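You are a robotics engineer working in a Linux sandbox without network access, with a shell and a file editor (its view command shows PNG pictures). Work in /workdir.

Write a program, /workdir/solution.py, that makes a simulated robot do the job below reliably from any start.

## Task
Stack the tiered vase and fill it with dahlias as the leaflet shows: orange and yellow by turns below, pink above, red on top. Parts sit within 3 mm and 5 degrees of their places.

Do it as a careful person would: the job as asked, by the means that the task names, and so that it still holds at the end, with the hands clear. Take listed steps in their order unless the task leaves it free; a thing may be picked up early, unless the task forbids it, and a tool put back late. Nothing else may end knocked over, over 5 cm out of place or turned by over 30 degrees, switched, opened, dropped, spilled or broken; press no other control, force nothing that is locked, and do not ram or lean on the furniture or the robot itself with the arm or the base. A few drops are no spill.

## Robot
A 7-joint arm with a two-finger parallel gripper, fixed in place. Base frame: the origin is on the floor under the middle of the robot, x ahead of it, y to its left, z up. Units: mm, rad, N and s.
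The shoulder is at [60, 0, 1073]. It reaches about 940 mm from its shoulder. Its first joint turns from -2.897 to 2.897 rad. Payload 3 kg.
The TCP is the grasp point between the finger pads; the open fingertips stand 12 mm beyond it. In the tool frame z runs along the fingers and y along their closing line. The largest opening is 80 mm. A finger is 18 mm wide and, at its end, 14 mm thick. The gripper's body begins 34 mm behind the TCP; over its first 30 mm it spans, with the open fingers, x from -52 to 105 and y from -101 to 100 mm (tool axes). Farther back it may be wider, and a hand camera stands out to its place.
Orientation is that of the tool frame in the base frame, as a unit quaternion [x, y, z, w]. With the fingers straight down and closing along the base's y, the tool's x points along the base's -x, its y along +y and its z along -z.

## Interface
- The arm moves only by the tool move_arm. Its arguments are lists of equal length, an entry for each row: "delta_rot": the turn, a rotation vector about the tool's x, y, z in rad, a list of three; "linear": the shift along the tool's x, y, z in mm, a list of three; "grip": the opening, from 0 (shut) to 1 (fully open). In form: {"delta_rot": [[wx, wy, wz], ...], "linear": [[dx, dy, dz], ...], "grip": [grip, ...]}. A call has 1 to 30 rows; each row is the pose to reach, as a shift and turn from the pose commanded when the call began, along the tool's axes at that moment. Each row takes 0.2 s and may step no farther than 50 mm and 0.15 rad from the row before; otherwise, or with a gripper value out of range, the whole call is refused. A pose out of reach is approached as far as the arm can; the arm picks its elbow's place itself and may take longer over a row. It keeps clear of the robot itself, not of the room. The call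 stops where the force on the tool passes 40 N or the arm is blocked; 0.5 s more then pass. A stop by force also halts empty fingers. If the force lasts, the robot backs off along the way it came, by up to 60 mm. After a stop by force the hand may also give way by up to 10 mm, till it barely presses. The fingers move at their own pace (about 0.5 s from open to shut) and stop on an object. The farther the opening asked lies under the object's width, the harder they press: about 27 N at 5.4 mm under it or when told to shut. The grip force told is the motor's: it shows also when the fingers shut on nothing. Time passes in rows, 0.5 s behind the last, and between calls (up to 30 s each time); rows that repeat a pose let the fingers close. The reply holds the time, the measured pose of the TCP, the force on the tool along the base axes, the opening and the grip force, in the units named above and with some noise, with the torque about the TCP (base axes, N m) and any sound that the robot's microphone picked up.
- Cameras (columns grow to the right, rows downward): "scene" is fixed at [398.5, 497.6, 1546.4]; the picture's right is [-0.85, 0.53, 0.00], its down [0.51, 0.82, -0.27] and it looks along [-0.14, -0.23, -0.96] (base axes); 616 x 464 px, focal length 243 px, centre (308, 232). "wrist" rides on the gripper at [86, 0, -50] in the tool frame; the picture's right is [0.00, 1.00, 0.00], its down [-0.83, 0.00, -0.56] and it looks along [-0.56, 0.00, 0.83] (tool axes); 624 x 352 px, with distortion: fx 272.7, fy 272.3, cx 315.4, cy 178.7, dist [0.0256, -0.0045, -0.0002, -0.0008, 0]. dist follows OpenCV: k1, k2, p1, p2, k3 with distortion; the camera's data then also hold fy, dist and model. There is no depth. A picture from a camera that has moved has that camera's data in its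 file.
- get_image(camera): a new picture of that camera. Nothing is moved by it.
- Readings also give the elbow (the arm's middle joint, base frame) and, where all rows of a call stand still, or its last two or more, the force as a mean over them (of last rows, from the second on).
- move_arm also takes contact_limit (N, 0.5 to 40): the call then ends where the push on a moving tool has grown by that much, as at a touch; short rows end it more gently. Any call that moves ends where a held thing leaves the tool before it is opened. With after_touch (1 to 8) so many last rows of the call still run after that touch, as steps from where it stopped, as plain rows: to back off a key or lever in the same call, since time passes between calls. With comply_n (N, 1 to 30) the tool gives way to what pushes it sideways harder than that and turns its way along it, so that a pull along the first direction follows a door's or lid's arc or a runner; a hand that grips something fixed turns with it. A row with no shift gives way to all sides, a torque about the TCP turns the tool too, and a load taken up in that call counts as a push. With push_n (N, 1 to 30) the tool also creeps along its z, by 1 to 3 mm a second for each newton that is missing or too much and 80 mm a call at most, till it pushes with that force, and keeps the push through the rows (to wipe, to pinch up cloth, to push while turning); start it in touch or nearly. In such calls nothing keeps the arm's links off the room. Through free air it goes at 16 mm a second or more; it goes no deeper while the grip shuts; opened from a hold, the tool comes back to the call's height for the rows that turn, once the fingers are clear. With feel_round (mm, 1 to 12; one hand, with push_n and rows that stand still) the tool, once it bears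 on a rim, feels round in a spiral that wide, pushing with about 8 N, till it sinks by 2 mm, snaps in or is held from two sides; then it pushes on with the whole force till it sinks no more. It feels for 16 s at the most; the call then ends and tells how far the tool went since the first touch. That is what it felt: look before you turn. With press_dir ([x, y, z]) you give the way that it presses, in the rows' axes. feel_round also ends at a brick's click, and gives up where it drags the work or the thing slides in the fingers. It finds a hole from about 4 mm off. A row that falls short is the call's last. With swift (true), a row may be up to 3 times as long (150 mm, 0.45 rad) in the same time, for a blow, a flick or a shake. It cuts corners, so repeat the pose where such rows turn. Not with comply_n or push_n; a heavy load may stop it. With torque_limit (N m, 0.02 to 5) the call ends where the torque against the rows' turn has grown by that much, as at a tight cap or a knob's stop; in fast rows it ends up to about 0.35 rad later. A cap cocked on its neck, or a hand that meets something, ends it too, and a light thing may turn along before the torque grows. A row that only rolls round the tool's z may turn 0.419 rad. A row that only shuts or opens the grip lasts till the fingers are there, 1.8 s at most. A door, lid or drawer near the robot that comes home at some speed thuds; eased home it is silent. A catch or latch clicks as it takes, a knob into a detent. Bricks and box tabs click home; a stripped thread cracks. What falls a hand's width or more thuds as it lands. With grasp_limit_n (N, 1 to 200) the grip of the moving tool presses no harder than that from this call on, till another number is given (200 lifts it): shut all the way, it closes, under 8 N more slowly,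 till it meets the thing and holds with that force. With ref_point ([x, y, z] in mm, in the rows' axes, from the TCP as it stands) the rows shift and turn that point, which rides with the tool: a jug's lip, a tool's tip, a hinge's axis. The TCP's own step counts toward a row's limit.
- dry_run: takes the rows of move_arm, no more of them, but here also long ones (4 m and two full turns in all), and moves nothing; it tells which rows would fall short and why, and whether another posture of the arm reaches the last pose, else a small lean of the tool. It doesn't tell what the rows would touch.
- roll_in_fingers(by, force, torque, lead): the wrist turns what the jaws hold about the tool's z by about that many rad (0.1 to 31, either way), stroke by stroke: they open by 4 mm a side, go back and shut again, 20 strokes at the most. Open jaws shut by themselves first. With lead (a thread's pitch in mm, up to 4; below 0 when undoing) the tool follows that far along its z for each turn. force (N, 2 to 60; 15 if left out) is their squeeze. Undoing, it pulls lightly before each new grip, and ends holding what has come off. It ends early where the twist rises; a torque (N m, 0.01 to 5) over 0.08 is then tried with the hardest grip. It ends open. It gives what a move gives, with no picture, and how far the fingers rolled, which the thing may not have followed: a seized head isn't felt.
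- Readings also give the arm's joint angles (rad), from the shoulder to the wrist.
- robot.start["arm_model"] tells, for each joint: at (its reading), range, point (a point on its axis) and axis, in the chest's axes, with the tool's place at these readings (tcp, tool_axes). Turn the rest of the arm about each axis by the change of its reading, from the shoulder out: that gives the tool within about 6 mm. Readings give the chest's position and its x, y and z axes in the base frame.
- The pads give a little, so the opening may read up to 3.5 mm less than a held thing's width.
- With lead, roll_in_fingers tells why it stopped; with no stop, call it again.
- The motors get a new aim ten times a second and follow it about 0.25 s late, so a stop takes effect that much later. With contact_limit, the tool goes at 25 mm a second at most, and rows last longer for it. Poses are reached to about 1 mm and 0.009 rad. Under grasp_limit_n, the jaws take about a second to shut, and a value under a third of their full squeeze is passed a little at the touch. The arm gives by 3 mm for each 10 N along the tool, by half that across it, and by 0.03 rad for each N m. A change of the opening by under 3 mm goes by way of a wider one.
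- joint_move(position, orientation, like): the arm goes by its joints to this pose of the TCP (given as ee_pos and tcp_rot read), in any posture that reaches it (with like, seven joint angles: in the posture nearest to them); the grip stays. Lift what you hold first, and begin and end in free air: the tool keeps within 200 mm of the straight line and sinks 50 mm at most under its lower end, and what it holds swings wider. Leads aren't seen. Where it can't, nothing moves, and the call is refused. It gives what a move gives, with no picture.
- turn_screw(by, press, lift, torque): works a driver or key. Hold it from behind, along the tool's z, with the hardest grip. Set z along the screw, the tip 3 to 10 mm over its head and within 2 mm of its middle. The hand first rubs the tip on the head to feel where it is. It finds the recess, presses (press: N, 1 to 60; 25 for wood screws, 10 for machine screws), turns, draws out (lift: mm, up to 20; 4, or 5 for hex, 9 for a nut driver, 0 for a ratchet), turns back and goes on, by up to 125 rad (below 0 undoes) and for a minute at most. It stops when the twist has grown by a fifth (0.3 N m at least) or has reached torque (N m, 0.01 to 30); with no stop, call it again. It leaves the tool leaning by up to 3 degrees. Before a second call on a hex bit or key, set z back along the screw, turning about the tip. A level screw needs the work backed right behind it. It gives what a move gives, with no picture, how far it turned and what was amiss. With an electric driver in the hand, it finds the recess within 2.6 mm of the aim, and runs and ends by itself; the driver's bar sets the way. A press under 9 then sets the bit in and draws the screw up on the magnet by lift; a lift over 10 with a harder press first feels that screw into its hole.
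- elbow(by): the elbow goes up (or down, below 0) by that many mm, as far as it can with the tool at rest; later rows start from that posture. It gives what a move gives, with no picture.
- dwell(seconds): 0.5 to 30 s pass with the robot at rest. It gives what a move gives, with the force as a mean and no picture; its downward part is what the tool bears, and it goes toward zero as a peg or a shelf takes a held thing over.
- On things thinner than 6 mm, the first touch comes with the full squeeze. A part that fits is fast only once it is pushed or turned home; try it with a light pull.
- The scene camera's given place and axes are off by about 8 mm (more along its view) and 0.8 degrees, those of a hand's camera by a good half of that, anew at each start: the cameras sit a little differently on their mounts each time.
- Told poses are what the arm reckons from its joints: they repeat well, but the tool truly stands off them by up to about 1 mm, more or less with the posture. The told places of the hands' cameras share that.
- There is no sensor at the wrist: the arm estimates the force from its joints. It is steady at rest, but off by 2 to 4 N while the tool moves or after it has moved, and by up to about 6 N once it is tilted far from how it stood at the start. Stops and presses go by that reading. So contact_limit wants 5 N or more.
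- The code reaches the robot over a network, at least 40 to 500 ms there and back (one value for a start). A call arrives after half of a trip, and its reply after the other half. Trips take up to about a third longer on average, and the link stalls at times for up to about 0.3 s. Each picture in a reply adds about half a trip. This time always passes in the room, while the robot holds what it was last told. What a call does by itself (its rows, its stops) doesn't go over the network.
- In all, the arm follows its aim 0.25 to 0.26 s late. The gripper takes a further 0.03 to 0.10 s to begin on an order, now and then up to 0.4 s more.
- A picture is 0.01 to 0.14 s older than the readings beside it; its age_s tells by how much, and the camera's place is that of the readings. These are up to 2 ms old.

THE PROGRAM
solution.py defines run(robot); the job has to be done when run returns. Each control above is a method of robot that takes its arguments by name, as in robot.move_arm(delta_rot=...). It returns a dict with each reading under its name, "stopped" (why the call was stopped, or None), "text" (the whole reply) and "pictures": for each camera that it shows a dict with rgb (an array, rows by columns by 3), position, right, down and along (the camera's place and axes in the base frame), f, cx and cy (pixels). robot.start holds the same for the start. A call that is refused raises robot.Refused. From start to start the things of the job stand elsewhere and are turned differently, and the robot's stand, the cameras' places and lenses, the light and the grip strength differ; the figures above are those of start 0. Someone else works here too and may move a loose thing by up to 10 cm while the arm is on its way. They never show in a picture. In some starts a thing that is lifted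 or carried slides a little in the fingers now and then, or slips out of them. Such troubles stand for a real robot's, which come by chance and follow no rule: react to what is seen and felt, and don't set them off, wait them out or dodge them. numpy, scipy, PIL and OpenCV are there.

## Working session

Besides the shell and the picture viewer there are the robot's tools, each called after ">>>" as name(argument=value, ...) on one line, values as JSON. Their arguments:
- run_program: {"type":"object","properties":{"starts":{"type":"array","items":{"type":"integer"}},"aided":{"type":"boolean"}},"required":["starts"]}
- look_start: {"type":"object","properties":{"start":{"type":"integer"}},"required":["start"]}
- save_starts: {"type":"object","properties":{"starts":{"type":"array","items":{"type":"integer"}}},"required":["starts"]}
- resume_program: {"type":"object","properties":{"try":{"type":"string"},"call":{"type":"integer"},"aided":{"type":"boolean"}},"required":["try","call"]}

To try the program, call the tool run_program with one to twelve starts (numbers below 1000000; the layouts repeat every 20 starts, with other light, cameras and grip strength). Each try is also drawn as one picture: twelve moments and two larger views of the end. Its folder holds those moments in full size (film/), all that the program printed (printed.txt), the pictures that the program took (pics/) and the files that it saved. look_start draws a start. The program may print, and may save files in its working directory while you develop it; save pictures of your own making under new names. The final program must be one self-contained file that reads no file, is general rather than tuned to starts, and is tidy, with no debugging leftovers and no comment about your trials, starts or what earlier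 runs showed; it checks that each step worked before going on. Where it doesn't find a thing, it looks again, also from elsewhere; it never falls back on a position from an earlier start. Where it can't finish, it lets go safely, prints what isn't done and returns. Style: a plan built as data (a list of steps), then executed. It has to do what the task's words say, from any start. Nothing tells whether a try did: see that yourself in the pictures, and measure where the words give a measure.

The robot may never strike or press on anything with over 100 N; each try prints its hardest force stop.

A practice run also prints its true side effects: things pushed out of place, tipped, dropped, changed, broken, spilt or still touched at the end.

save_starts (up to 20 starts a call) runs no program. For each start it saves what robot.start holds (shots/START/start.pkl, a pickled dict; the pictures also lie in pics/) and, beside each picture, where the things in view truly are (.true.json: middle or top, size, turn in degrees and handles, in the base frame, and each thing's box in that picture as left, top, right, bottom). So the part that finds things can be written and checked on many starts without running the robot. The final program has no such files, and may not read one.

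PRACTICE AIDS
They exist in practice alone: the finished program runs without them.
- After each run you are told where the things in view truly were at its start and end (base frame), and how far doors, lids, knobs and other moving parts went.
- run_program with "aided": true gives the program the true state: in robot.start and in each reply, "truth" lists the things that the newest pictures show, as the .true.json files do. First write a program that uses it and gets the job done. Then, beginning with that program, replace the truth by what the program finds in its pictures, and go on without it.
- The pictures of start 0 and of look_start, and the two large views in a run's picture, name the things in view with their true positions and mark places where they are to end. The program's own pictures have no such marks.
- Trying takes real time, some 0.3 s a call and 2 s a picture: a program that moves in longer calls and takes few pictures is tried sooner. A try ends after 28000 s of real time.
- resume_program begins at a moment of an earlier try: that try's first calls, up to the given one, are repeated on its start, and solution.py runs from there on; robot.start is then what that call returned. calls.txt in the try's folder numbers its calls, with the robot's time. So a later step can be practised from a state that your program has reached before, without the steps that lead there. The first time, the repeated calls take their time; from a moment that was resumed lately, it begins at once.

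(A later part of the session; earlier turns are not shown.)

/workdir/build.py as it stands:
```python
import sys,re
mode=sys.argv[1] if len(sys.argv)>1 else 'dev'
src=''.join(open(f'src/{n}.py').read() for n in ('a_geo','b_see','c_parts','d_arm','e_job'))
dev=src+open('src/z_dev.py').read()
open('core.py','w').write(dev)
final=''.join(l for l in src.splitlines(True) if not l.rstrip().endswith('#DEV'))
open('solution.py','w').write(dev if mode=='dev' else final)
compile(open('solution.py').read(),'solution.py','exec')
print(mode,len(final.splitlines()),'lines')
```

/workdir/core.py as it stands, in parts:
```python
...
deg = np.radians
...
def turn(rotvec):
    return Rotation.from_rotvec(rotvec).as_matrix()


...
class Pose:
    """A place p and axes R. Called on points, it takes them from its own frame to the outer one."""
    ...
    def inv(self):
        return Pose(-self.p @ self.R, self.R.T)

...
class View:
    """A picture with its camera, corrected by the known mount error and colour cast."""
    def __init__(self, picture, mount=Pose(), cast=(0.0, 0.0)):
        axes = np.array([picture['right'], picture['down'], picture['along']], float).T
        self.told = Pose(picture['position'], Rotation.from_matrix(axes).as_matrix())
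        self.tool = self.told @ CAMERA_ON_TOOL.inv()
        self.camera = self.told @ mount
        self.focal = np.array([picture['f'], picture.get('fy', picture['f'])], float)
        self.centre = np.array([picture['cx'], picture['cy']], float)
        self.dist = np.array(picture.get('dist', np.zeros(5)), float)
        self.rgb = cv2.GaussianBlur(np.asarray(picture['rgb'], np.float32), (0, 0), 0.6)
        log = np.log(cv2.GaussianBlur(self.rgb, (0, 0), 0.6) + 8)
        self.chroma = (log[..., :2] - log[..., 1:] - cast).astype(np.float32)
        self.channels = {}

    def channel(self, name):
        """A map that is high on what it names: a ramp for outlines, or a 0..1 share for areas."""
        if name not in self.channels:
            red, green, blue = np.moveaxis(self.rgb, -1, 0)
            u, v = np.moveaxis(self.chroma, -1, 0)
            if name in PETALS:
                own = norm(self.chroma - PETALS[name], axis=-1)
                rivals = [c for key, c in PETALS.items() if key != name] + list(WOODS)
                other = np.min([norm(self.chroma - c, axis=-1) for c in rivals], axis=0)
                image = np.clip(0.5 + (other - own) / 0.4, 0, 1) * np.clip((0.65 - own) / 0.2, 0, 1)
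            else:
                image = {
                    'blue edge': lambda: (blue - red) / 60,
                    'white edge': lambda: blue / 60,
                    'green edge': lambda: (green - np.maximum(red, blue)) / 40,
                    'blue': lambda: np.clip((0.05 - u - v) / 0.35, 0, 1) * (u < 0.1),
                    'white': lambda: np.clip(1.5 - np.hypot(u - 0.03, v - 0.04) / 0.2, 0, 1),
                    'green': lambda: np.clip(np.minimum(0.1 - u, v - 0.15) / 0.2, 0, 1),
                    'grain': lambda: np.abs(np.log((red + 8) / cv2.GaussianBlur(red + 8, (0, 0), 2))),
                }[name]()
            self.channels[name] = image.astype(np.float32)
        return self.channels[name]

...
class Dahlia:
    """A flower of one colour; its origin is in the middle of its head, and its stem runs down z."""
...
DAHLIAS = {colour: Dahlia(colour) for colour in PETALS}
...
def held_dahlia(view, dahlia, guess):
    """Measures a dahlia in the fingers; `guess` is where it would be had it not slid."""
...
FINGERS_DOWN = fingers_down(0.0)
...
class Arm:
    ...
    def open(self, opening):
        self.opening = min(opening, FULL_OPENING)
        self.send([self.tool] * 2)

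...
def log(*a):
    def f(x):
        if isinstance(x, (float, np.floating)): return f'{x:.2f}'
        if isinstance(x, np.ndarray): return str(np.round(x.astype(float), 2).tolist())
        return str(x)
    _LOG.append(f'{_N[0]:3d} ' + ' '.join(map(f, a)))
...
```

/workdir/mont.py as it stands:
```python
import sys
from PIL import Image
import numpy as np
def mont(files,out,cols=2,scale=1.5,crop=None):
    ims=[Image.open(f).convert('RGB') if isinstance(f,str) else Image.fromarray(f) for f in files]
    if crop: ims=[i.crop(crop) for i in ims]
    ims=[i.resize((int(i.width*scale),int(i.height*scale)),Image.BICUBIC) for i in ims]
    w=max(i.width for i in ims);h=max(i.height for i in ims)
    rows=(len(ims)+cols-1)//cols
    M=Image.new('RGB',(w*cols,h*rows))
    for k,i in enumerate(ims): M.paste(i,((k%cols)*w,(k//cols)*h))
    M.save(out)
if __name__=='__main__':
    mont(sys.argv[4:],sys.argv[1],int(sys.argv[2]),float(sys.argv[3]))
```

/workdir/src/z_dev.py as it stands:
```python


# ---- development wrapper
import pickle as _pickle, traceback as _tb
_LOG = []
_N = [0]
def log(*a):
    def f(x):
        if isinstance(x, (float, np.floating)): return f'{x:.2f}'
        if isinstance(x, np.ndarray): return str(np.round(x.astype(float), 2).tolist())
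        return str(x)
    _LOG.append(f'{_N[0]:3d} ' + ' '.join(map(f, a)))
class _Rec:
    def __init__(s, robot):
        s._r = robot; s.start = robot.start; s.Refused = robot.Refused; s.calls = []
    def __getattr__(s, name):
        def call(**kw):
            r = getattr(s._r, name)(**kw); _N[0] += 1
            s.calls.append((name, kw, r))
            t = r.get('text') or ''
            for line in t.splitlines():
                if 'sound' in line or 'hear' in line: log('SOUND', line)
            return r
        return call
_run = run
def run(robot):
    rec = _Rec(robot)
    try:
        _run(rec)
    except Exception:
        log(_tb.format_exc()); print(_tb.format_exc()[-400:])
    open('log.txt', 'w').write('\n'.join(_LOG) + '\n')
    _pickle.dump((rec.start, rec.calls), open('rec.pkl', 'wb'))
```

```bash
cd /workdir && cat runs/008_start0/log.txt | cut -c1-260
```

```text
 11 calib 0.87 [283.8, 561.35, 759.87] -9.11 [1.71, 0.93, -0.79] [0.1, 0.17, -0.11] [0.23125, 0.25, 1.0] [0.07, 0.08]
 15 stock 2 87.30 [('yel', [608.0, 454.0, 871.0]), ('ora', [532.0, 531.0, 871.0]), ('ora', [673.0, 460.0, 872.0]), ('top', [464.0, 465.0, 769.0]), ('red', [601.0, 546.0, 866.0]), ('pin', [540.0, 442.0, 868.0]), ('pin', [664.0, 544.0, 868.0]), ('spo', [59.0, 51
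 15 pick spouted tier [59.01, 517.19, 768.69] merit 13.88 roll 50.26
 17 refind spouted tier 0.86
 17   seen [58.73, 517.07, 768.41] [-0.27, -0.12, -0.28]
 20 refind spouted tier 0.68
 20   seen [58.27, 516.98, 768.38] [-0.46, -0.1, -0.04]
 22   grip 35.90 [-0.4, -0.85, 74.42] [-0.2, -0.6, 0.3]
 25   held 0.53 [-0.59, -0.09, 74.01] tip [-0.59, -0.09, 74.01] turn [0.14, -0.5, -0.31] 35.90
 25   vase 0.84 [-0.04, 0.01, -0.03] 0.03
 25   miss [-0.48, -0.11, 15.48]
 27   held 0.48 [-0.65, 0.05, 74.01] tip [-0.65, 0.05, 74.01] turn [0.05, -0.56, -0.44] 35.90
 27   vase 0.89 [-0.27, 0.13, -0.0] -0.02
 27   miss [-0.19, -0.23, 4.03]
 28 STOP stopped in row 12: the force on the tool changed by as much as was asked; the commanded pose now lies on the row's line, as far along as the tool got [283.9, 562.1, 874.6] [-1.5, -1.7, 1.8] 35.90
 29   in False [-0.28, -0.01, 0.5] depth 11.50 [-1.5, -1.7, 1.8] [0.749, 0.492, 0.461, 1.986, -0.312, 0.75, -0.012]
 32 pick top tier [463.64, 464.8, 768.94] merit 6.03 roll -74.33
 34 refind top tier 0.99
 34   seen [462.72, 465.0, 768.83] [-0.92, 0.2, -0.11]
 37 refind top tier 0.97
 37   seen [462.8, 465.31, 769.19] [0.08, 0.3, 0.36]
 39   grip 41.70 [0.37, 0.75, 27.61] [0.4, -1.6, 1.6]
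 42   held 0.64 [-0.35, 0.16, 27.0] tip [-0.35, 0.16, 27.0] turn [0.06, 0.51, -0.01] 41.70
 42   vase 0.86 [0.11, -0.24, -0.03] 0.03
 42   tier 0.71 [0.29, -0.1, -0.46] -0.44
 42   miss [1.73, 1.09, 16.47]
 44   held 0.59 [-0.63, 0.19, 27.32] tip [-0.63, 0.19, 27.32] turn [0.05, 0.61, -0.02] 41.70
 44   vase 0.85 [0.0, -0.05, -0.08] -0.03
 44   tier 0.76 [0.39, -0.1, -0.63] -0.41
 44   miss [0.03, 0.29, 4.05]
 45 STOP stopped in row 11: the force on the tool changed by as much as was asked; the commanded pose now lies on the row's line, as far along as the tool got [284.2, 560.9, 901.7] [-1.1, -0.9, 2.5] 41.70
 46   in False [0.28, 0.27, 0.81] depth 9.19 [-1.1, -0.9, 2.5] [0.658, 0.449, 0.557, 2.004, -0.33, 0.777, -0.52]
 49 plant orange dahlia vase 0 [17.0, 13.52, 9.43]
 49 pick orange dahlia [-80.35, 564.07, 870.91] merit 14.27 roll 1.03
 50 elbow [100.0, 178.1, 1344.0] [1.005, 0.394, 0.843, 2.075, -0.393, 0.833, -0.534]
 51    -> [81.9, 173.8, 1349.2] [1.134, 0.347, 0.703, 2.08, -0.302, 0.812, -0.595]
 52   seen [-80.52, 564.32, 869.21] [-0.17, 0.25, -1.69]
 55   seen [-80.09, 563.77, 869.09] [0.44, -0.55, -0.12]
 57   grip 39.90 [-0.02, 0.16, 0.81] [-0.9, -0.4, 0.8]
 61   held 0.95 [-0.29, 0.1, -0.23] tip [-0.56, -2.47, 97.74] turn [1.34, 0.13, -0.0] 38.90
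 61   vase 0.88 [0.46, -0.01, 0.1] 0.01
 61   miss [0.71, 2.53, 16.31]
 63   held 0.96 [-0.27, 0.24, -0.31] tip [-3.85, -2.7, 97.58] turn [1.56, -1.81, 0.0] 38.90
 63   vase 0.82 [-0.18, -0.18, -0.25] -0.02
 63   miss [-2.39, 2.14, 4.93]
 65   held 0.91 [-0.33, 0.22, -0.13] tip [1.74, -2.55, 97.81] turn [1.45, 1.49, 0.0] 38.90
 65   vase 0.83 [-0.23, 0.14, -0.06] 0.04
 65   miss [4.67, -2.68, 3.79]
 67   held 0.98 [-0.28, 0.23, -0.31] tip [-3.93, -2.61, 97.58] turn [1.49, -1.85, 0.0] 38.90
 67   vase 0.82 [0.27, -0.02, -0.15] -0.02
 67   miss [-4.72, 1.93, 4.69]
 70 STOP stopped in row 13: the force on the tool changed by as much as was asked; the commanded pose now lies on the row's line, as far along as the tool got [380.1, 545.8, 874.1] [0.5, -0.9, 3.1] 38.90
 71   in False [0.08, -0.19, 0.5] depth 44.50 [0.5, -0.9, 3.1] [0.668, 0.611, 0.361, 1.751, 0.035, 0.97, -1.504]
 74 plant yellow dahlia vase 1 [12.41, -7.14, -4.47]
 74 pick yellow dahlia [-145.34, 556.47, 872.26] merit 14.62 roll -5.25
 77   seen [-146.87, 557.24, 869.28] [-1.53, 0.76, -2.98]
 80   seen [-146.02, 557.4, 869.28] [0.84, 0.17, 0.0]
 82   grip 39.90 [0.35, -0.55, -0.08] [-0.3, -0.9, 0.3]
 86   held 0.88 [0.18, 0.23, -1.02] tip [-3.31, -3.93, 96.83] turn [2.4, -2.15, 0.0] 39.90
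 86   vase 0.86 [-0.03, -0.02, 0.3] 0.18
 86   miss [-1.95, 4.31, 16.04]
 88   held 0.88 [0.14, 0.26, -0.95] tip [-3.8, -3.93, 96.88] turn [2.42, -2.41, 0.0] 39.90
 88   vase 0.83 [0.01, -0.28, 0.22] -0.11
 88   miss [-0.95, 0.48, 3.3]
 90   held 0.86 [0.16, 0.33, -1.07] tip [-3.11, -3.97, 96.78] turn [2.49, -2.02, 0.0] 39.90
 90   vase 0.86 [0.36, 0.31, 0.09] 0.07
 90   miss [0.69, 0.36, 4.28]
 92   held 0.86 [0.21, 0.36, -1.06] tip [-3.79, -3.93, 96.76] turn [2.48, -2.45, -0.0] 39.90
 92   vase 0.83 [-0.35, 0.03, 0.06] 0.01
 92   miss [-0.89, 0.02, 4.19]
 96   in True [-0.22, 0.42, 0.52] depth 44.48 [-0.2, -0.7, 3.2] [0.942, 0.96, 0.305, 1.093, -0.152, 1.459, -0.389]
 99 plant orange dahlia vase 2 [14.58, 9.51, -16.84]
 99 pick orange dahlia [673.34, 459.96, 872.28] merit 14.06 roll 68.13
101   seen [675.06, 460.87, 869.13] [1.73, 0.91, -3.15]
104   seen [674.64, 460.52, 868.88] [-0.42, -0.35, -0.25]
106   grip 39.90 [-0.59, 0.09, -0.18] [-1.0, -0.6, -0.1]
110   held 0.93 [-0.8, 0.14, -0.36] tip [-0.72, 4.07, 97.56] turn [-2.43, -0.04, 0.0] 39.80
110   vase 0.93 [-0.19, 0.13, -0.17] -0.24
110   miss [-2.18, -3.51, 15.98]
112   held 0.97 [-0.68, 0.08, -0.44] tip [-1.72, 4.02, 97.47] turn [-2.45, -0.69, 0.0] 39.80
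112   vase 0.91 [-0.02, -0.11, -0.17] -0.02
112   miss [-0.83, 0.66, 4.67]
114   held 0.93 [-0.75, 0.13, -0.37] tip [4.91, 4.27, 97.38] turn [-2.56, 3.23, -0.0] 39.80
114   vase 0.92 [0.06, 0.1, 0.07] 0.04
114   miss [5.17, -3.24, 3.67]
116   held 0.95 [-0.79, 0.1, -0.33] tip [-2.04, 3.94, 97.59] turn [-2.38, -0.82, 0.0] 39.80
116   vase 0.95 [-0.14, -0.04, -0.01] -0.01
116   miss [-5.15, 3.86, 4.86]
120   in True [0.05, 0.76, 0.01] depth 44.99 [-0.1, -0.6, 2.2] [1.127, 0.794, 0.29, 1.393, -0.428, 1.269, 0.133]
123 plant yellow dahlia vase 3 [16.98, 13.27, 9.96]
123 pick yellow dahlia [-137.07, 468.8, 870.53] merit 15.09 roll -7.80
125   seen [-137.17, 468.02, 869.24] [-0.11, -0.77, -1.29]
128   seen [-137.05, 467.9, 869.23] [0.12, -0.13, -0.01]
130   grip 39.90 [-0.28, -0.18, 0.07] [0.4, -1.2, 0.8]
133   held 0.95 [-0.23, 0.28, -0.86] tip [-3.3, -3.87, 97.01] turn [2.34, -2.13, -0.0] 39.90
133   vase 0.84 [0.37, 0.11, 0.03] -0.08
133   miss [-1.52, 3.47, 16.49]
135   held 0.91 [-0.27, 0.24, -0.59] tip [-3.58, -3.85, 97.27] turn [2.31, -2.27, -0.0] 39.90
135   vase 0.84 [-0.15, -0.03, 0.08] 0.03
135   miss [0.09, 0.76, 4.43]
137   held 0.88 [-0.46, 0.15, -0.23] tip [2.56, -3.78, 97.65] turn [2.21, 1.43, -0.0] 39.90
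137   vase 0.81 [-0.04, -0.44, -0.05] 0.01
137   miss [5.05, -2.49, 3.41]
139   held 0.96 [-0.22, 0.24, -0.71] tip [-3.01, -3.84, 97.16] turn [2.3, -1.96, -0.0] 39.90
139   vase 0.83 [0.16, 0.25, -0.01] 0.04
139   miss [-4.74, 2.25, 4.33]
142 STOP stopped in row 13: the force on the tool changed by as much as was asked; the commanded pose now lies on the row's line, as far along as the tool got [188.6, 577.4, 874.4] [0.4, -1.1, 1.7] 39.80
143   in False [-0.74, 1.24, 1.07] depth 43.93 [0.4, -1.1, 1.7] [0.984, 0.478, 0.452, 1.993, -0.658, 0.876, -0.243]
146 plant orange dahlia vase 4 [17.38, 13.87, 9.48]
146 pick orange dahlia [531.7, 530.71, 870.84] merit 13.40 roll 66.63
148   seen [532.24, 531.51, 869.22] [0.54, 0.8, -1.62]
151   seen [531.86, 531.34, 868.89] [-0.38, -0.17, -0.33]
153   grip 39.90 [-0.58, 0.28, 0.21] [-0.2, -0.5, 2.3]
157   held 0.90 [-0.93, 0.18, 0.2] tip [-3.45, -3.82, 98.09] turn [2.49, -1.27, 0.0] 39.90
157   vase 0.80 [-0.15, 0.55, 0.02] 0.03
157   miss [-0.83, 5.1, 15.84]
159   held 0.88 [-0.81, 0.01, -0.05] tip [2.97, -3.43, 97.81] turn [2.16, 2.42, 0.0] 39.90
159   vase 0.80 [0.02, -0.2, 0.09] -0.06
159   miss [6.0, -1.97, 4.5]
161   held 0.90 [-0.87, 0.09, 0.09] tip [-2.41, -3.56, 98.01] turn [2.29, -0.7, 0.0] 39.90
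161   vase 0.78 [-0.09, -0.03, 0.15] 0.03
161   miss [-5.46, 1.68, 3.94]
163   held 0.86 [-0.86, 0.09, 0.06] tip [3.41, -3.46, 97.9] turn [2.23, 2.7, -0.0] 39.90
163   vase 0.83 [0.16, 0.08, 0.02] -0.02
163   miss [5.88, -2.43, 4.17]
165 STOP stopped in row 6: the force on the tool changed by as much as was asked; the commanded pose now lies on the row's line, as far along as the tool got [214.8, 475.9, 917.4] [-1.2, 0.0, 1.1] 39.90
166   in False [-0.44, 0.78, 45.56] depth -0.56 [-1.2, 0.0, 1.1] [0.328, 0.079, 0.876, 2.574, -0.469, 0.227, 0.044]
167 SOUND heard: thud, thud
168 SOUND heard: thud, thud, thud
169 plant yellow dahlia vase 5 [16.37, 12.64, 8.49]
169 pick yellow dahlia [608.23, 453.57, 871.01] merit 14.74 roll -34.60
171   seen [607.75, 453.31, 869.31] [-0.48, -0.26, -1.71]
174   seen [607.43, 453.04, 869.08] [-0.32, -0.27, -0.23]
176   grip 38.90 [0.31, -0.03, -0.28] [0.4, -1.2, -0.4]
180   held 0.95 [-0.07, 0.3, -1.52] tip [4.43, 1.62, 96.37] turn [-1.08, 2.49, 0.0] 38.90
180   vase 0.70 [0.02, -0.55, 0.02] -0.20
180   miss [-2.99, -1.39, 16.84]
182   held 0.93 [0.06, 0.16, -1.71] tip [4.4, 1.75, 96.18] turn [-1.24, 2.39, -0.0] 38.90
182   vase 0.77 [-0.19, 0.02, -0.11] 0.04
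182   miss [0.03, -0.11, 4.27]
184 STOP stopped in row 13: the force on the tool changed by as much as was asked; the commanded pose now lies on the row's line, as far along as the tool got [317.2, 471.2, 873.7] [0.1, 0.0, 2.5] 38.90
185   in False [0.21, 0.45, 0.72] depth 44.28 [0.1, 0.0, 2.5] [0.19, 0.367, 0.819, 2.416, 0.07, 0.272, -1.396]
188 plant pink dahlia spouted tier 0 [15.71, 12.34, 8.81]
188 pick pink dahlia [539.84, 442.1, 868.12] merit 17.96 roll 2.34
189 elbow [268.9, 92.1, 1307.0] [0.201, 0.553, 0.62, 1.773, -0.393, 0.941, -0.585]
190    -> [255.0, 105.9, 1313.0] [0.332, 0.511, 0.464, 1.78, -0.284, 0.916, -0.651]
191   seen [539.58, 441.56, 868.91] [-0.26, -0.53, 0.79]
194   seen [539.53, 441.29, 868.88] [-0.05, -0.27, -0.03]
196   grip 39.80 [-0.49, 0.56, 0.42] [-0.4, -1.3, 1.6]
199   held 0.84 [-0.68, 0.16, -0.44] tip [-5.25, 0.75, 97.45] turn [-0.59, -2.75, 0.0] 39.80
199   vase 0.84 [0.03, -0.17, -0.24] 0.29
199   tier 0.70 [0.79, -0.58, -0.32] -0.87
199   miss [-0.9, 5.56, 16.45]
201   held 0.88 [-0.71, 0.01, -0.24] tip [0.43, 1.23, 97.75] turn [-0.96, 0.59, 0.0] 39.80
201   vase 0.84 [0.27, 0.31, -0.02] -0.01
201   tier 0.71 [0.48, -0.65, -0.31] -0.62
201   miss [-0.22, -5.91, 4.09]
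203   held 0.88 [-0.62, 0.14, -0.47] tip [-4.41, 0.85, 97.45] turn [-0.66, -2.29, 0.0] 39.80
203   vase 0.83 [-0.08, -0.01, -0.1] 0.01
203   tier 0.68 [0.56, -0.6, -0.3] -0.37
203   miss [0.15, 4.4, 4.38]
205   held 0.83 [-0.68, 0.09, -0.3] tip [-5.0, 0.94, 97.6] turn [-0.74, -2.61, -0.0] 39.80
205   vase 0.85 [0.0, 0.09, 0.12] -0.01
205   tier 0.69 [0.35, -0.56, -0.32] -0.58
205   miss [0.04, 0.46, 4.0]
207 STOP stopped in row 9: the force on the tool changed by as much as was asked; the commanded pose now lies on the row's line, as far along as the tool got [316.7, 515.2, 921.4] [-1.2, -1.2, 2.8] 39.80
208   in False [0.13, 0.36, 7.45] depth 37.55 [-1.2, -1.2, 2.8] [0.426, 0.318, 0.658, 2.187, -0.023, 0.618, -0.946]
211 plant pink dahlia spouted tier 1 [14.71, 11.1, 7.48]
211 pick pink dahlia [-14.49, 570.86, 869.12] merit 17.00 roll 57.57
212 elbow [127.9, 170.0, 1342.9] [0.829, 0.405, 0.906, 2.1, -0.433, 0.834, -1.497]
213    -> [105.1, 167.1, 1349.8] [0.977, 0.344, 0.747, 2.107, -0.323, 0.806, -1.571]
214   seen [-13.8, 570.92, 868.82] [0.69, 0.06, -0.31]
217   seen [-13.85, 570.91, 868.64] [-0.05, -0.01, -0.18]
219   grip 39.00 [-0.03, -0.34, 0.66] [-0.6, -0.8, 2.2]
223   held 0.95 [-0.02, 0.01, 0.15] tip [1.33, -6.06, 97.95] turn [3.25, 0.5, -0.0] 39.00
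223   vase 0.94 [-0.15, -0.15, 0.03] -0.05
223   tier 0.68 [0.49, -0.27, 0.15] -0.24
223   miss [-0.73, 4.49, 17.33]
225   held 0.90 [-0.01, 0.16, 0.18] tip [-0.21, -6.27, 97.97] turn [3.46, -0.4, 0.0] 39.00
225   vase 0.92 [-0.12, -0.07, 0.05] 0.01
225   tier 0.65 [0.61, -0.17, 0.17] -0.16
225   miss [-1.14, -0.42, 3.49]
227   held 0.83 [-0.06, 0.24, 0.22] tip [6.62, -6.35, 97.77] turn [3.56, 3.62, 0.0] 39.00
227   vase 0.93 [0.03, 0.23, -0.01] 0.01
227   tier 0.61 [0.63, -0.2, 0.11] -0.09
227   miss [6.3, 2.08, 4.66]
229   held 0.97 [0.01, 0.03, -0.09] tip [0.79, -5.93, 97.72] turn [3.19, 0.17, -0.0] 39.00
229   vase 0.96 [0.24, 0.37, 0.05] 0.02
229   tier 0.67 [0.51, -0.28, 0.11] -0.09
229   miss [-5.59, -1.93, 4.94]
232 STOP stopped in row 10: the force on the tool changed by as much as was asked; the commanded pose now lies on the row's line, as far along as the tool got [329.7, 593.9, 921.3] [-0.1, -2.3, 2.6] 39.00
233   in False [-0.18, 0.31, 7.12] depth 37.88 [-0.1, -2.3, 2.6] [0.833, 0.611, 0.328, 1.593, -0.017, 1.157, 0.335]
236 plant pink dahlia spouted tier 2 [15.64, 12.1, 8.6]
236 pick pink dahlia [-69.84, 481.2, 867.82] merit 18.00 roll -0.10
239   seen [-69.42, 480.71, 868.78] [0.42, -0.49, 0.95]
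242   seen [-69.58, 480.73, 868.59] [-0.16, 0.02, -0.18]
244   grip 39.80 [-0.33, -0.2, 0.61] [-0.7, -1.7, 0.6]
247   held 0.95 [-0.13, 0.06, -0.33] tip [-2.35, 3.45, 97.58] turn [-2.2, -1.23, 0.0] 39.80
247   vase 0.93 [0.07, -0.42, -0.04] -0.01
247   tier 0.69 [0.47, -0.01, 0.22] 0.02
247   miss [-4.34, -2.24, 16.9]
249   held 0.93 [-0.17, -0.03, -0.09] tip [-2.86, 3.52, 97.81] turn [-2.3, -1.51, -0.0] 39.80
249   vase 0.92 [-0.01, -0.1, -0.02] -0.01
249   tier 0.62 [0.49, 0.04, 0.19] -0.03
249   miss [-0.7, 0.96, 3.7]
251   held 0.91 [-0.1, -0.04, 0.03] tip [-3.03, 3.58, 97.92] turn [-2.34, -1.65, 0.0] 39.80
251   vase 0.91 [0.1, 0.05, -0.01] -0.01
251   tier 0.62 [0.47, -0.02, 0.2] -0.09
251   miss [0.15, -0.02, 4.14]
253 STOP stopped in row 11: the force on the tool changed by as much as was asked; the commanded pose now lies on the row's line, as far along as the tool got [251.0, 606.2, 921.2] [2.4, -1.2, 2.0] 39.80
254   in False [-0.33, 0.22, 6.91] depth 38.09 [2.4, -1.2, 2.0] [0.885, 0.574, 0.517, 1.709, -0.553, 1.152, -0.553]
257 plant pink dahlia spouted tier 3 [12.51, 9.94, 6.64]
257 pick pink dahlia [664.33, 543.56, 868.28] merit -20.51 roll 63.03
258 SHORT [638.8, 547.9, 986.0] [664.33, 543.56, 933.28] [0.677, 1.204, 0.372, 0.389, -0.363, 1.573, -1.78]
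258 Traceback (most recent call last):
  File "solution.py", line 939, in run
    _run(rec)
    ~~~~^^^^^
  File "solution.py", line 910, in run
    getattr(job, step.action)(step)
    ~~~~~~~~~~~~~~~~~~~~~~~~~^^^^^^
  File "solution.py", line 902, in plant
    self.pick(step.kind, [Pose(R=fingers_down(roll, -pitch)) for roll in ROLLS])
    ~~~~~~~~~^^^^^^^^^^^^^^^^^^^^^^^^^^^^^^^^^^^^^^^^^^^^^^^^^^^^^^^^^^^^^^^^^^^
  File "solution.py", line 795, in pick
    self.travel((thing.pose @ grip).shifted(rise))
    ~~~~~~~~~~~^^^^^^^^^^^^^^^^^^^^^^^^^^^^^^^^^^^
  File "solution.py", line 684, in travel
    self.arm.go(*stops, goal)
    ~~~~~~~~~~~^^^^^^^^^^^^^^
  File "solution.py", line 562, in go
    raise Trouble(f"the arm did not get to {np.rint(goals[-1].p)}: {self.reply['stopped']}")
<run_path>.Trouble: the arm did not get to [664. 544. 933.]: None
```

View /workdir/runs/008_start0/film.png

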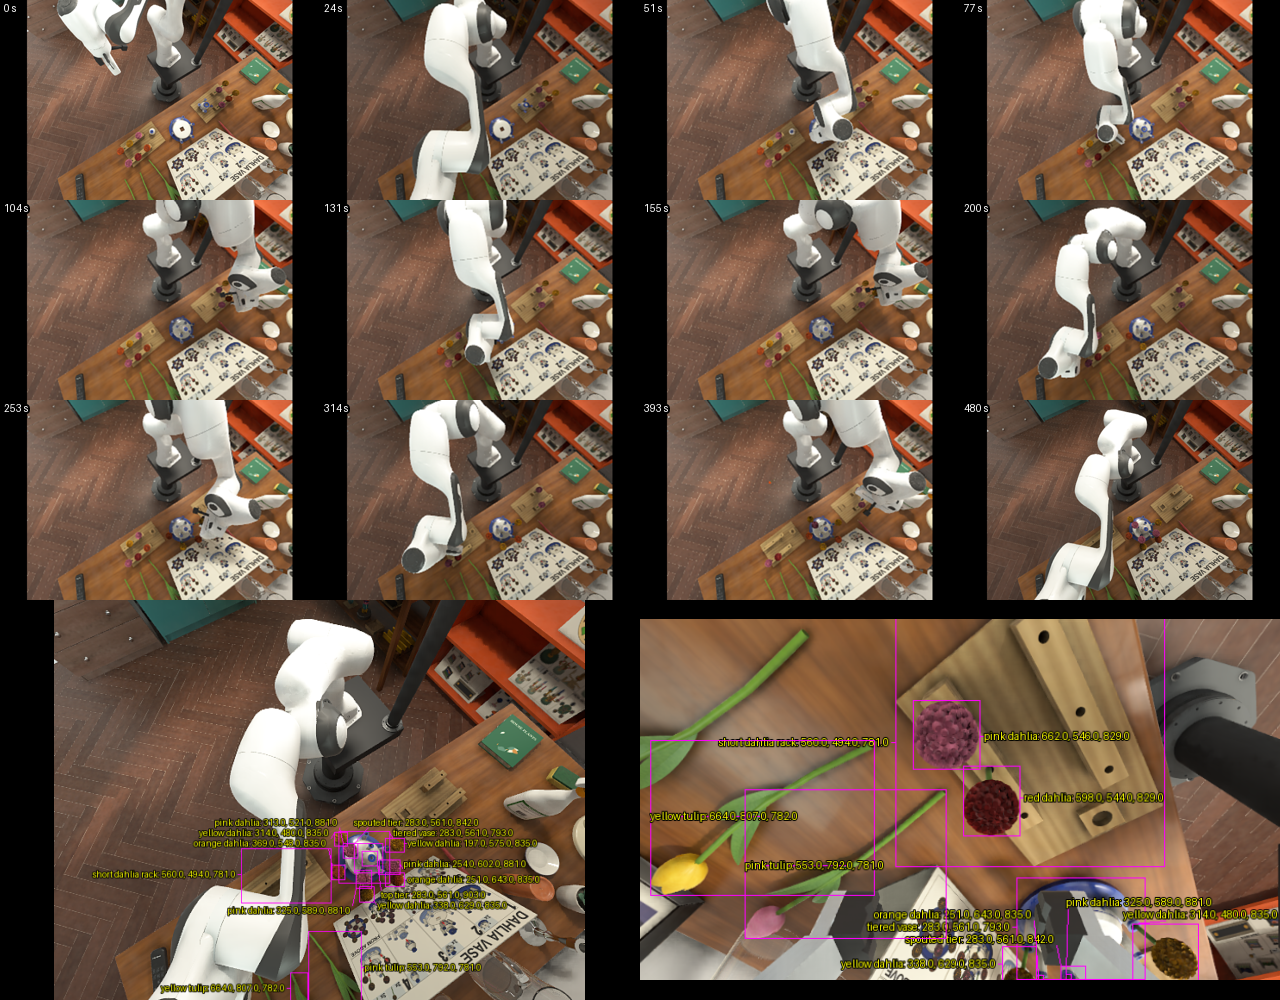

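```bash
cd /workdir
cat > show.py <<'EOF'
import sys,pickle,numpy as np
from mont import mont
def load(run): return pickle.load(open(f'runs/{run}/rec.pkl','rb'))
def pic(calls,n): return next(iter(calls[n-1][2]['pictures'].values()))
if __name__=='__main__':
    st,calls=load(sys.argv[1]); crop=eval(sys.argv[2]); cols=int(sys.argv[3]); sc=float(sys.argv[4])
    mont([pic(calls,int(n))['rgb'] for n in sys.argv[5:]],'tmp/a.png',cols,sc,crop)
EOF
python show.py 008_start0 "(262,100,372,280)" 6 2.8 61 63 65 67 71 157 159 161 163 166 225 227
```

```text
(no output)
```

View /workdir/tmp/a.png

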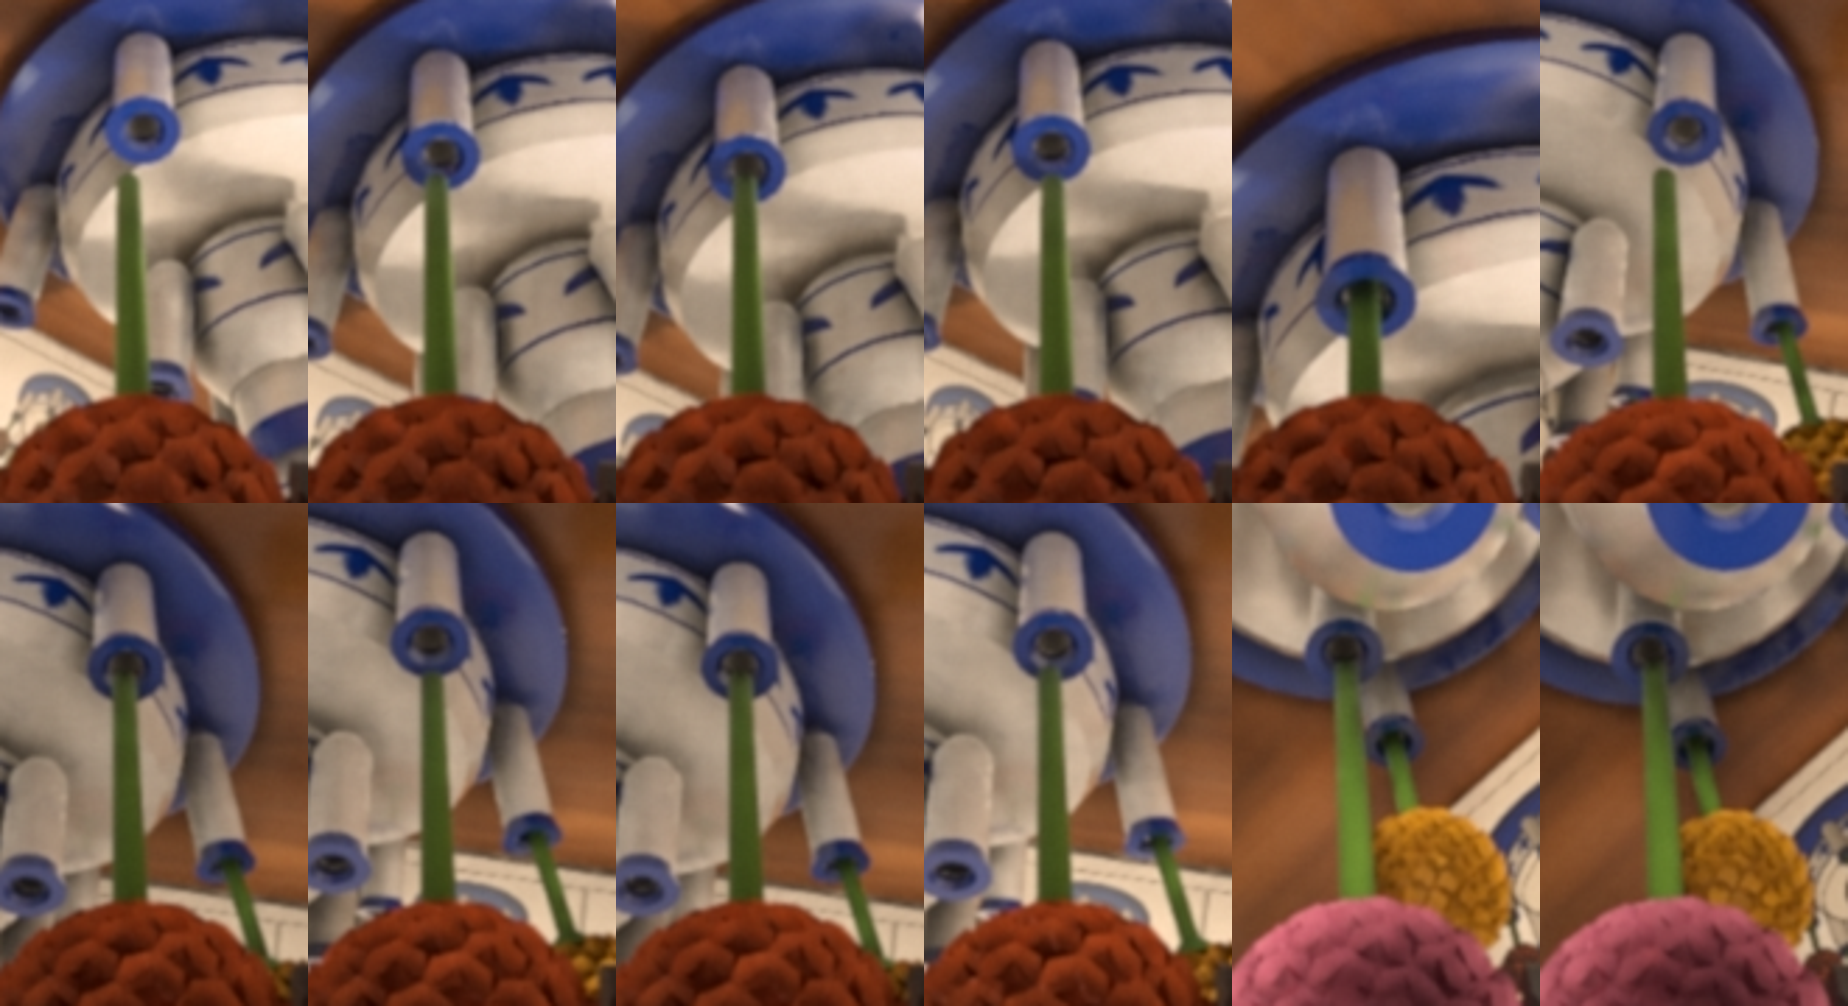

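```bash
cd /workdir && python - <<'EOF'
s=open('src/b_see.py').read()
s=s.replace("""        self.rgb = cv2.GaussianBlur(np.asarray(picture['rgb'], np.float32), (0, 0), 0.6)
        log = np.log(cv2.GaussianBlur(self.rgb, (0, 0), 0.6) + 8)
        self.chroma = (log[..., :2] - log[..., 1:] - cast).astype(np.float32)
""","""        balance = np.exp([-cast[0], 0.0, cast[1]])
        self.rgb = cv2.GaussianBlur((picture['rgb'] * balance).astype(np.float32), (0, 0), 0.6)
        levels = np.log(cv2.GaussianBlur(self.rgb, (0, 0), 0.6) + 8)
        self.chroma = levels[..., :2] - levels[..., 1:]
""")
s=s.replace("(green - np.maximum(red, blue)) / 40","(green - 0.8 * red - 0.2 * blue) / 35")
open('src/b_see.py','w').write(s)
EOF
python build.py && cat > t5.py <<'EOF'
from core import *
from show import *
import re
np.set_printoptions(precision=1,suppress=True,linewidth=200)
run='008_start0'
st,calls=load(run)
mount=Pose([1.71,.93,-.79],turn(deg([.1,.17,-.11]))); cast=np.array([.07,.08])*float(sys.argv[1])
L=[]
for line in open(f'runs/{run}/log.txt'):
    w=line.split()
    if len(w)>2 and w[1]=='plant': 
        col=w[2]; print(' | '.join(L)); L=[col]
    if len(w)>2 and w[1]=='held' and L:
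        v=View(pic(calls,int(w[0])),mount,cast)
        f=held_dahlia(v,DAHLIAS[col],v.tool@Pose(R=FINGERS_DOWN)); q=v.tool.inv()@f.pose
        L.append(f'{w[0]} q{f.quality:.2f} z{q.p[2]:.1f} {q(Dahlia.tip)[:2]}')
EOF
python t5.py 1; python t5.py 1.43
```

```text
dev 895 lines

orange | 61 q0.98 z-0.3 [-4.3 -2.5] | 63 q0.98 z-0.4 [-4.1 -2.5] | 65 q0.97 z-0.2 [-4.1 -2.6] | 67 q0.98 z-0.3 [-3.8 -2.4]
yellow | 86 q0.97 z-0.7 [-3.5 -3.9] | 88 q0.95 z-0.5 [-4.  -3.9] | 90 q0.97 z-0.6 [-3.5 -3.9] | 92 q0.93 z-0.7 [-4.1 -3.9]
orange | 110 q0.98 z-0.8 [-2.2  4.1] | 112 q0.97 z-0.8 [-2.2  4.1] | 114 q0.98 z-0.9 [-2.6  4. ] | 116 q0.98 z-0.8 [-2.5  3.9]
yellow | 133 q0.95 z-1.2 [-3.  -3.8] | 135 q0.91 z-0.8 [-3.7 -3.8] | 137 q0.93 z-0.7 [-3.7 -3.7] | 139 q0.95 z-1.1 [-3.1 -3.8]
orange | 157 q0.91 z-0.4 [-3.2 -3.7] | 159 q0.97 z-0.6 [-2.9 -3.8] | 161 q0.98 z-0.4 [-2.7 -3.8] | 163 q0.95 z-0.5 [-3.3 -3.7]
yellow | 180 q0.90 z-1.1 [3.7 1.6] | 182 q0.93 z-1.3 [4.  1.8]
pink | 199 q1.00 z-0.9 [-5.1  0.8] | 201 q0.98 z-0.8 [-4.7  1. ] | 203 q1.00 z-0.9 [-4.4  0.9] | 205 q0.98 z-0.8 [-4.8  1. ]
pink | 223 q0.98 z0.2 [ 0.3 -6.1] | 225 q0.97 z0.1 [-0.5 -6.1] | 227 q0.91 z-0.0 [-1.1 -6.1] | 229 q0.98 z-0.0 [-0.2 -6.1]
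pink | 247 q0.97 z-0.6 [-2.5  3.5] | 249 q0.91 z-0.4 [-3.1  3.5] | 251 q0.97 z-0.3 [-3.3  3.6]

orange | 61 q0.98 z-0.4 [-4.3 -2.5] | 63 q0.98 z-0.4 [-4.1 -2.5] | 65 q0.97 z-0.3 [-4.  -2.5] | 67 q0.98 z-0.4 [-3.8 -2.4]
yellow | 86 q0.97 z-0.7 [-3.5 -3.9] | 88 q0.95 z-0.6 [-3.9 -3.9] | 90 q0.97 z-0.6 [-3.5 -3.9] | 92 q0.95 z-0.7 [-4.1 -3.9]
orange | 110 q0.95 z-1.0 [-2.1  4. ] | 112 q0.95 z-0.9 [-2.2  4.1] | 114 q0.97 z-0.9 [-2.6  4. ] | 116 q0.98 z-0.8 [-2.5  3.9]
yellow | 133 q0.93 z-1.3 [-2.9 -3.8] | 135 q0.93 z-0.9 [-3.7 -3.8] | 137 q0.91 z-0.8 [-3.7 -3.8] | 139 q0.93 z-1.3 [-3.  -3.8]
orange | 157 q0.86 z-0.4 [-3.2 -3.7] | 159 q0.97 z-0.6 [-2.9 -3.8] | 161 q0.91 z-0.5 [-2.6 -3.8] | 163 q0.98 z-0.6 [-3.2 -3.7]
yellow | 180 q0.83 z-1.3 [3.7 1.5] | 182 q0.86 z-1.3 [4.  1.9]
pink | 199 q0.98 z-0.9 [-5.2  0.8] | 201 q0.97 z-0.8 [-4.8  1. ] | 203 q0.98 z-0.9 [-4.4  0.9] | 205 q0.98 z-0.8 [-4.8  1.1]
pink | 223 q0.98 z0.2 [ 0.3 -6.1] | 225 q0.95 z0.0 [-0.4 -6.1] | 227 q0.91 z-0.0 [-1.1 -6.1] | 229 q0.98 z-0.0 [-0.2 -6.1]
pink | 247 q0.97 z-0.6 [-2.5  3.5] | 249 q0.91 z-0.3 [-3.2  3.6] | 251 q0.91 z-0.2 [-3.3  3.6]
```

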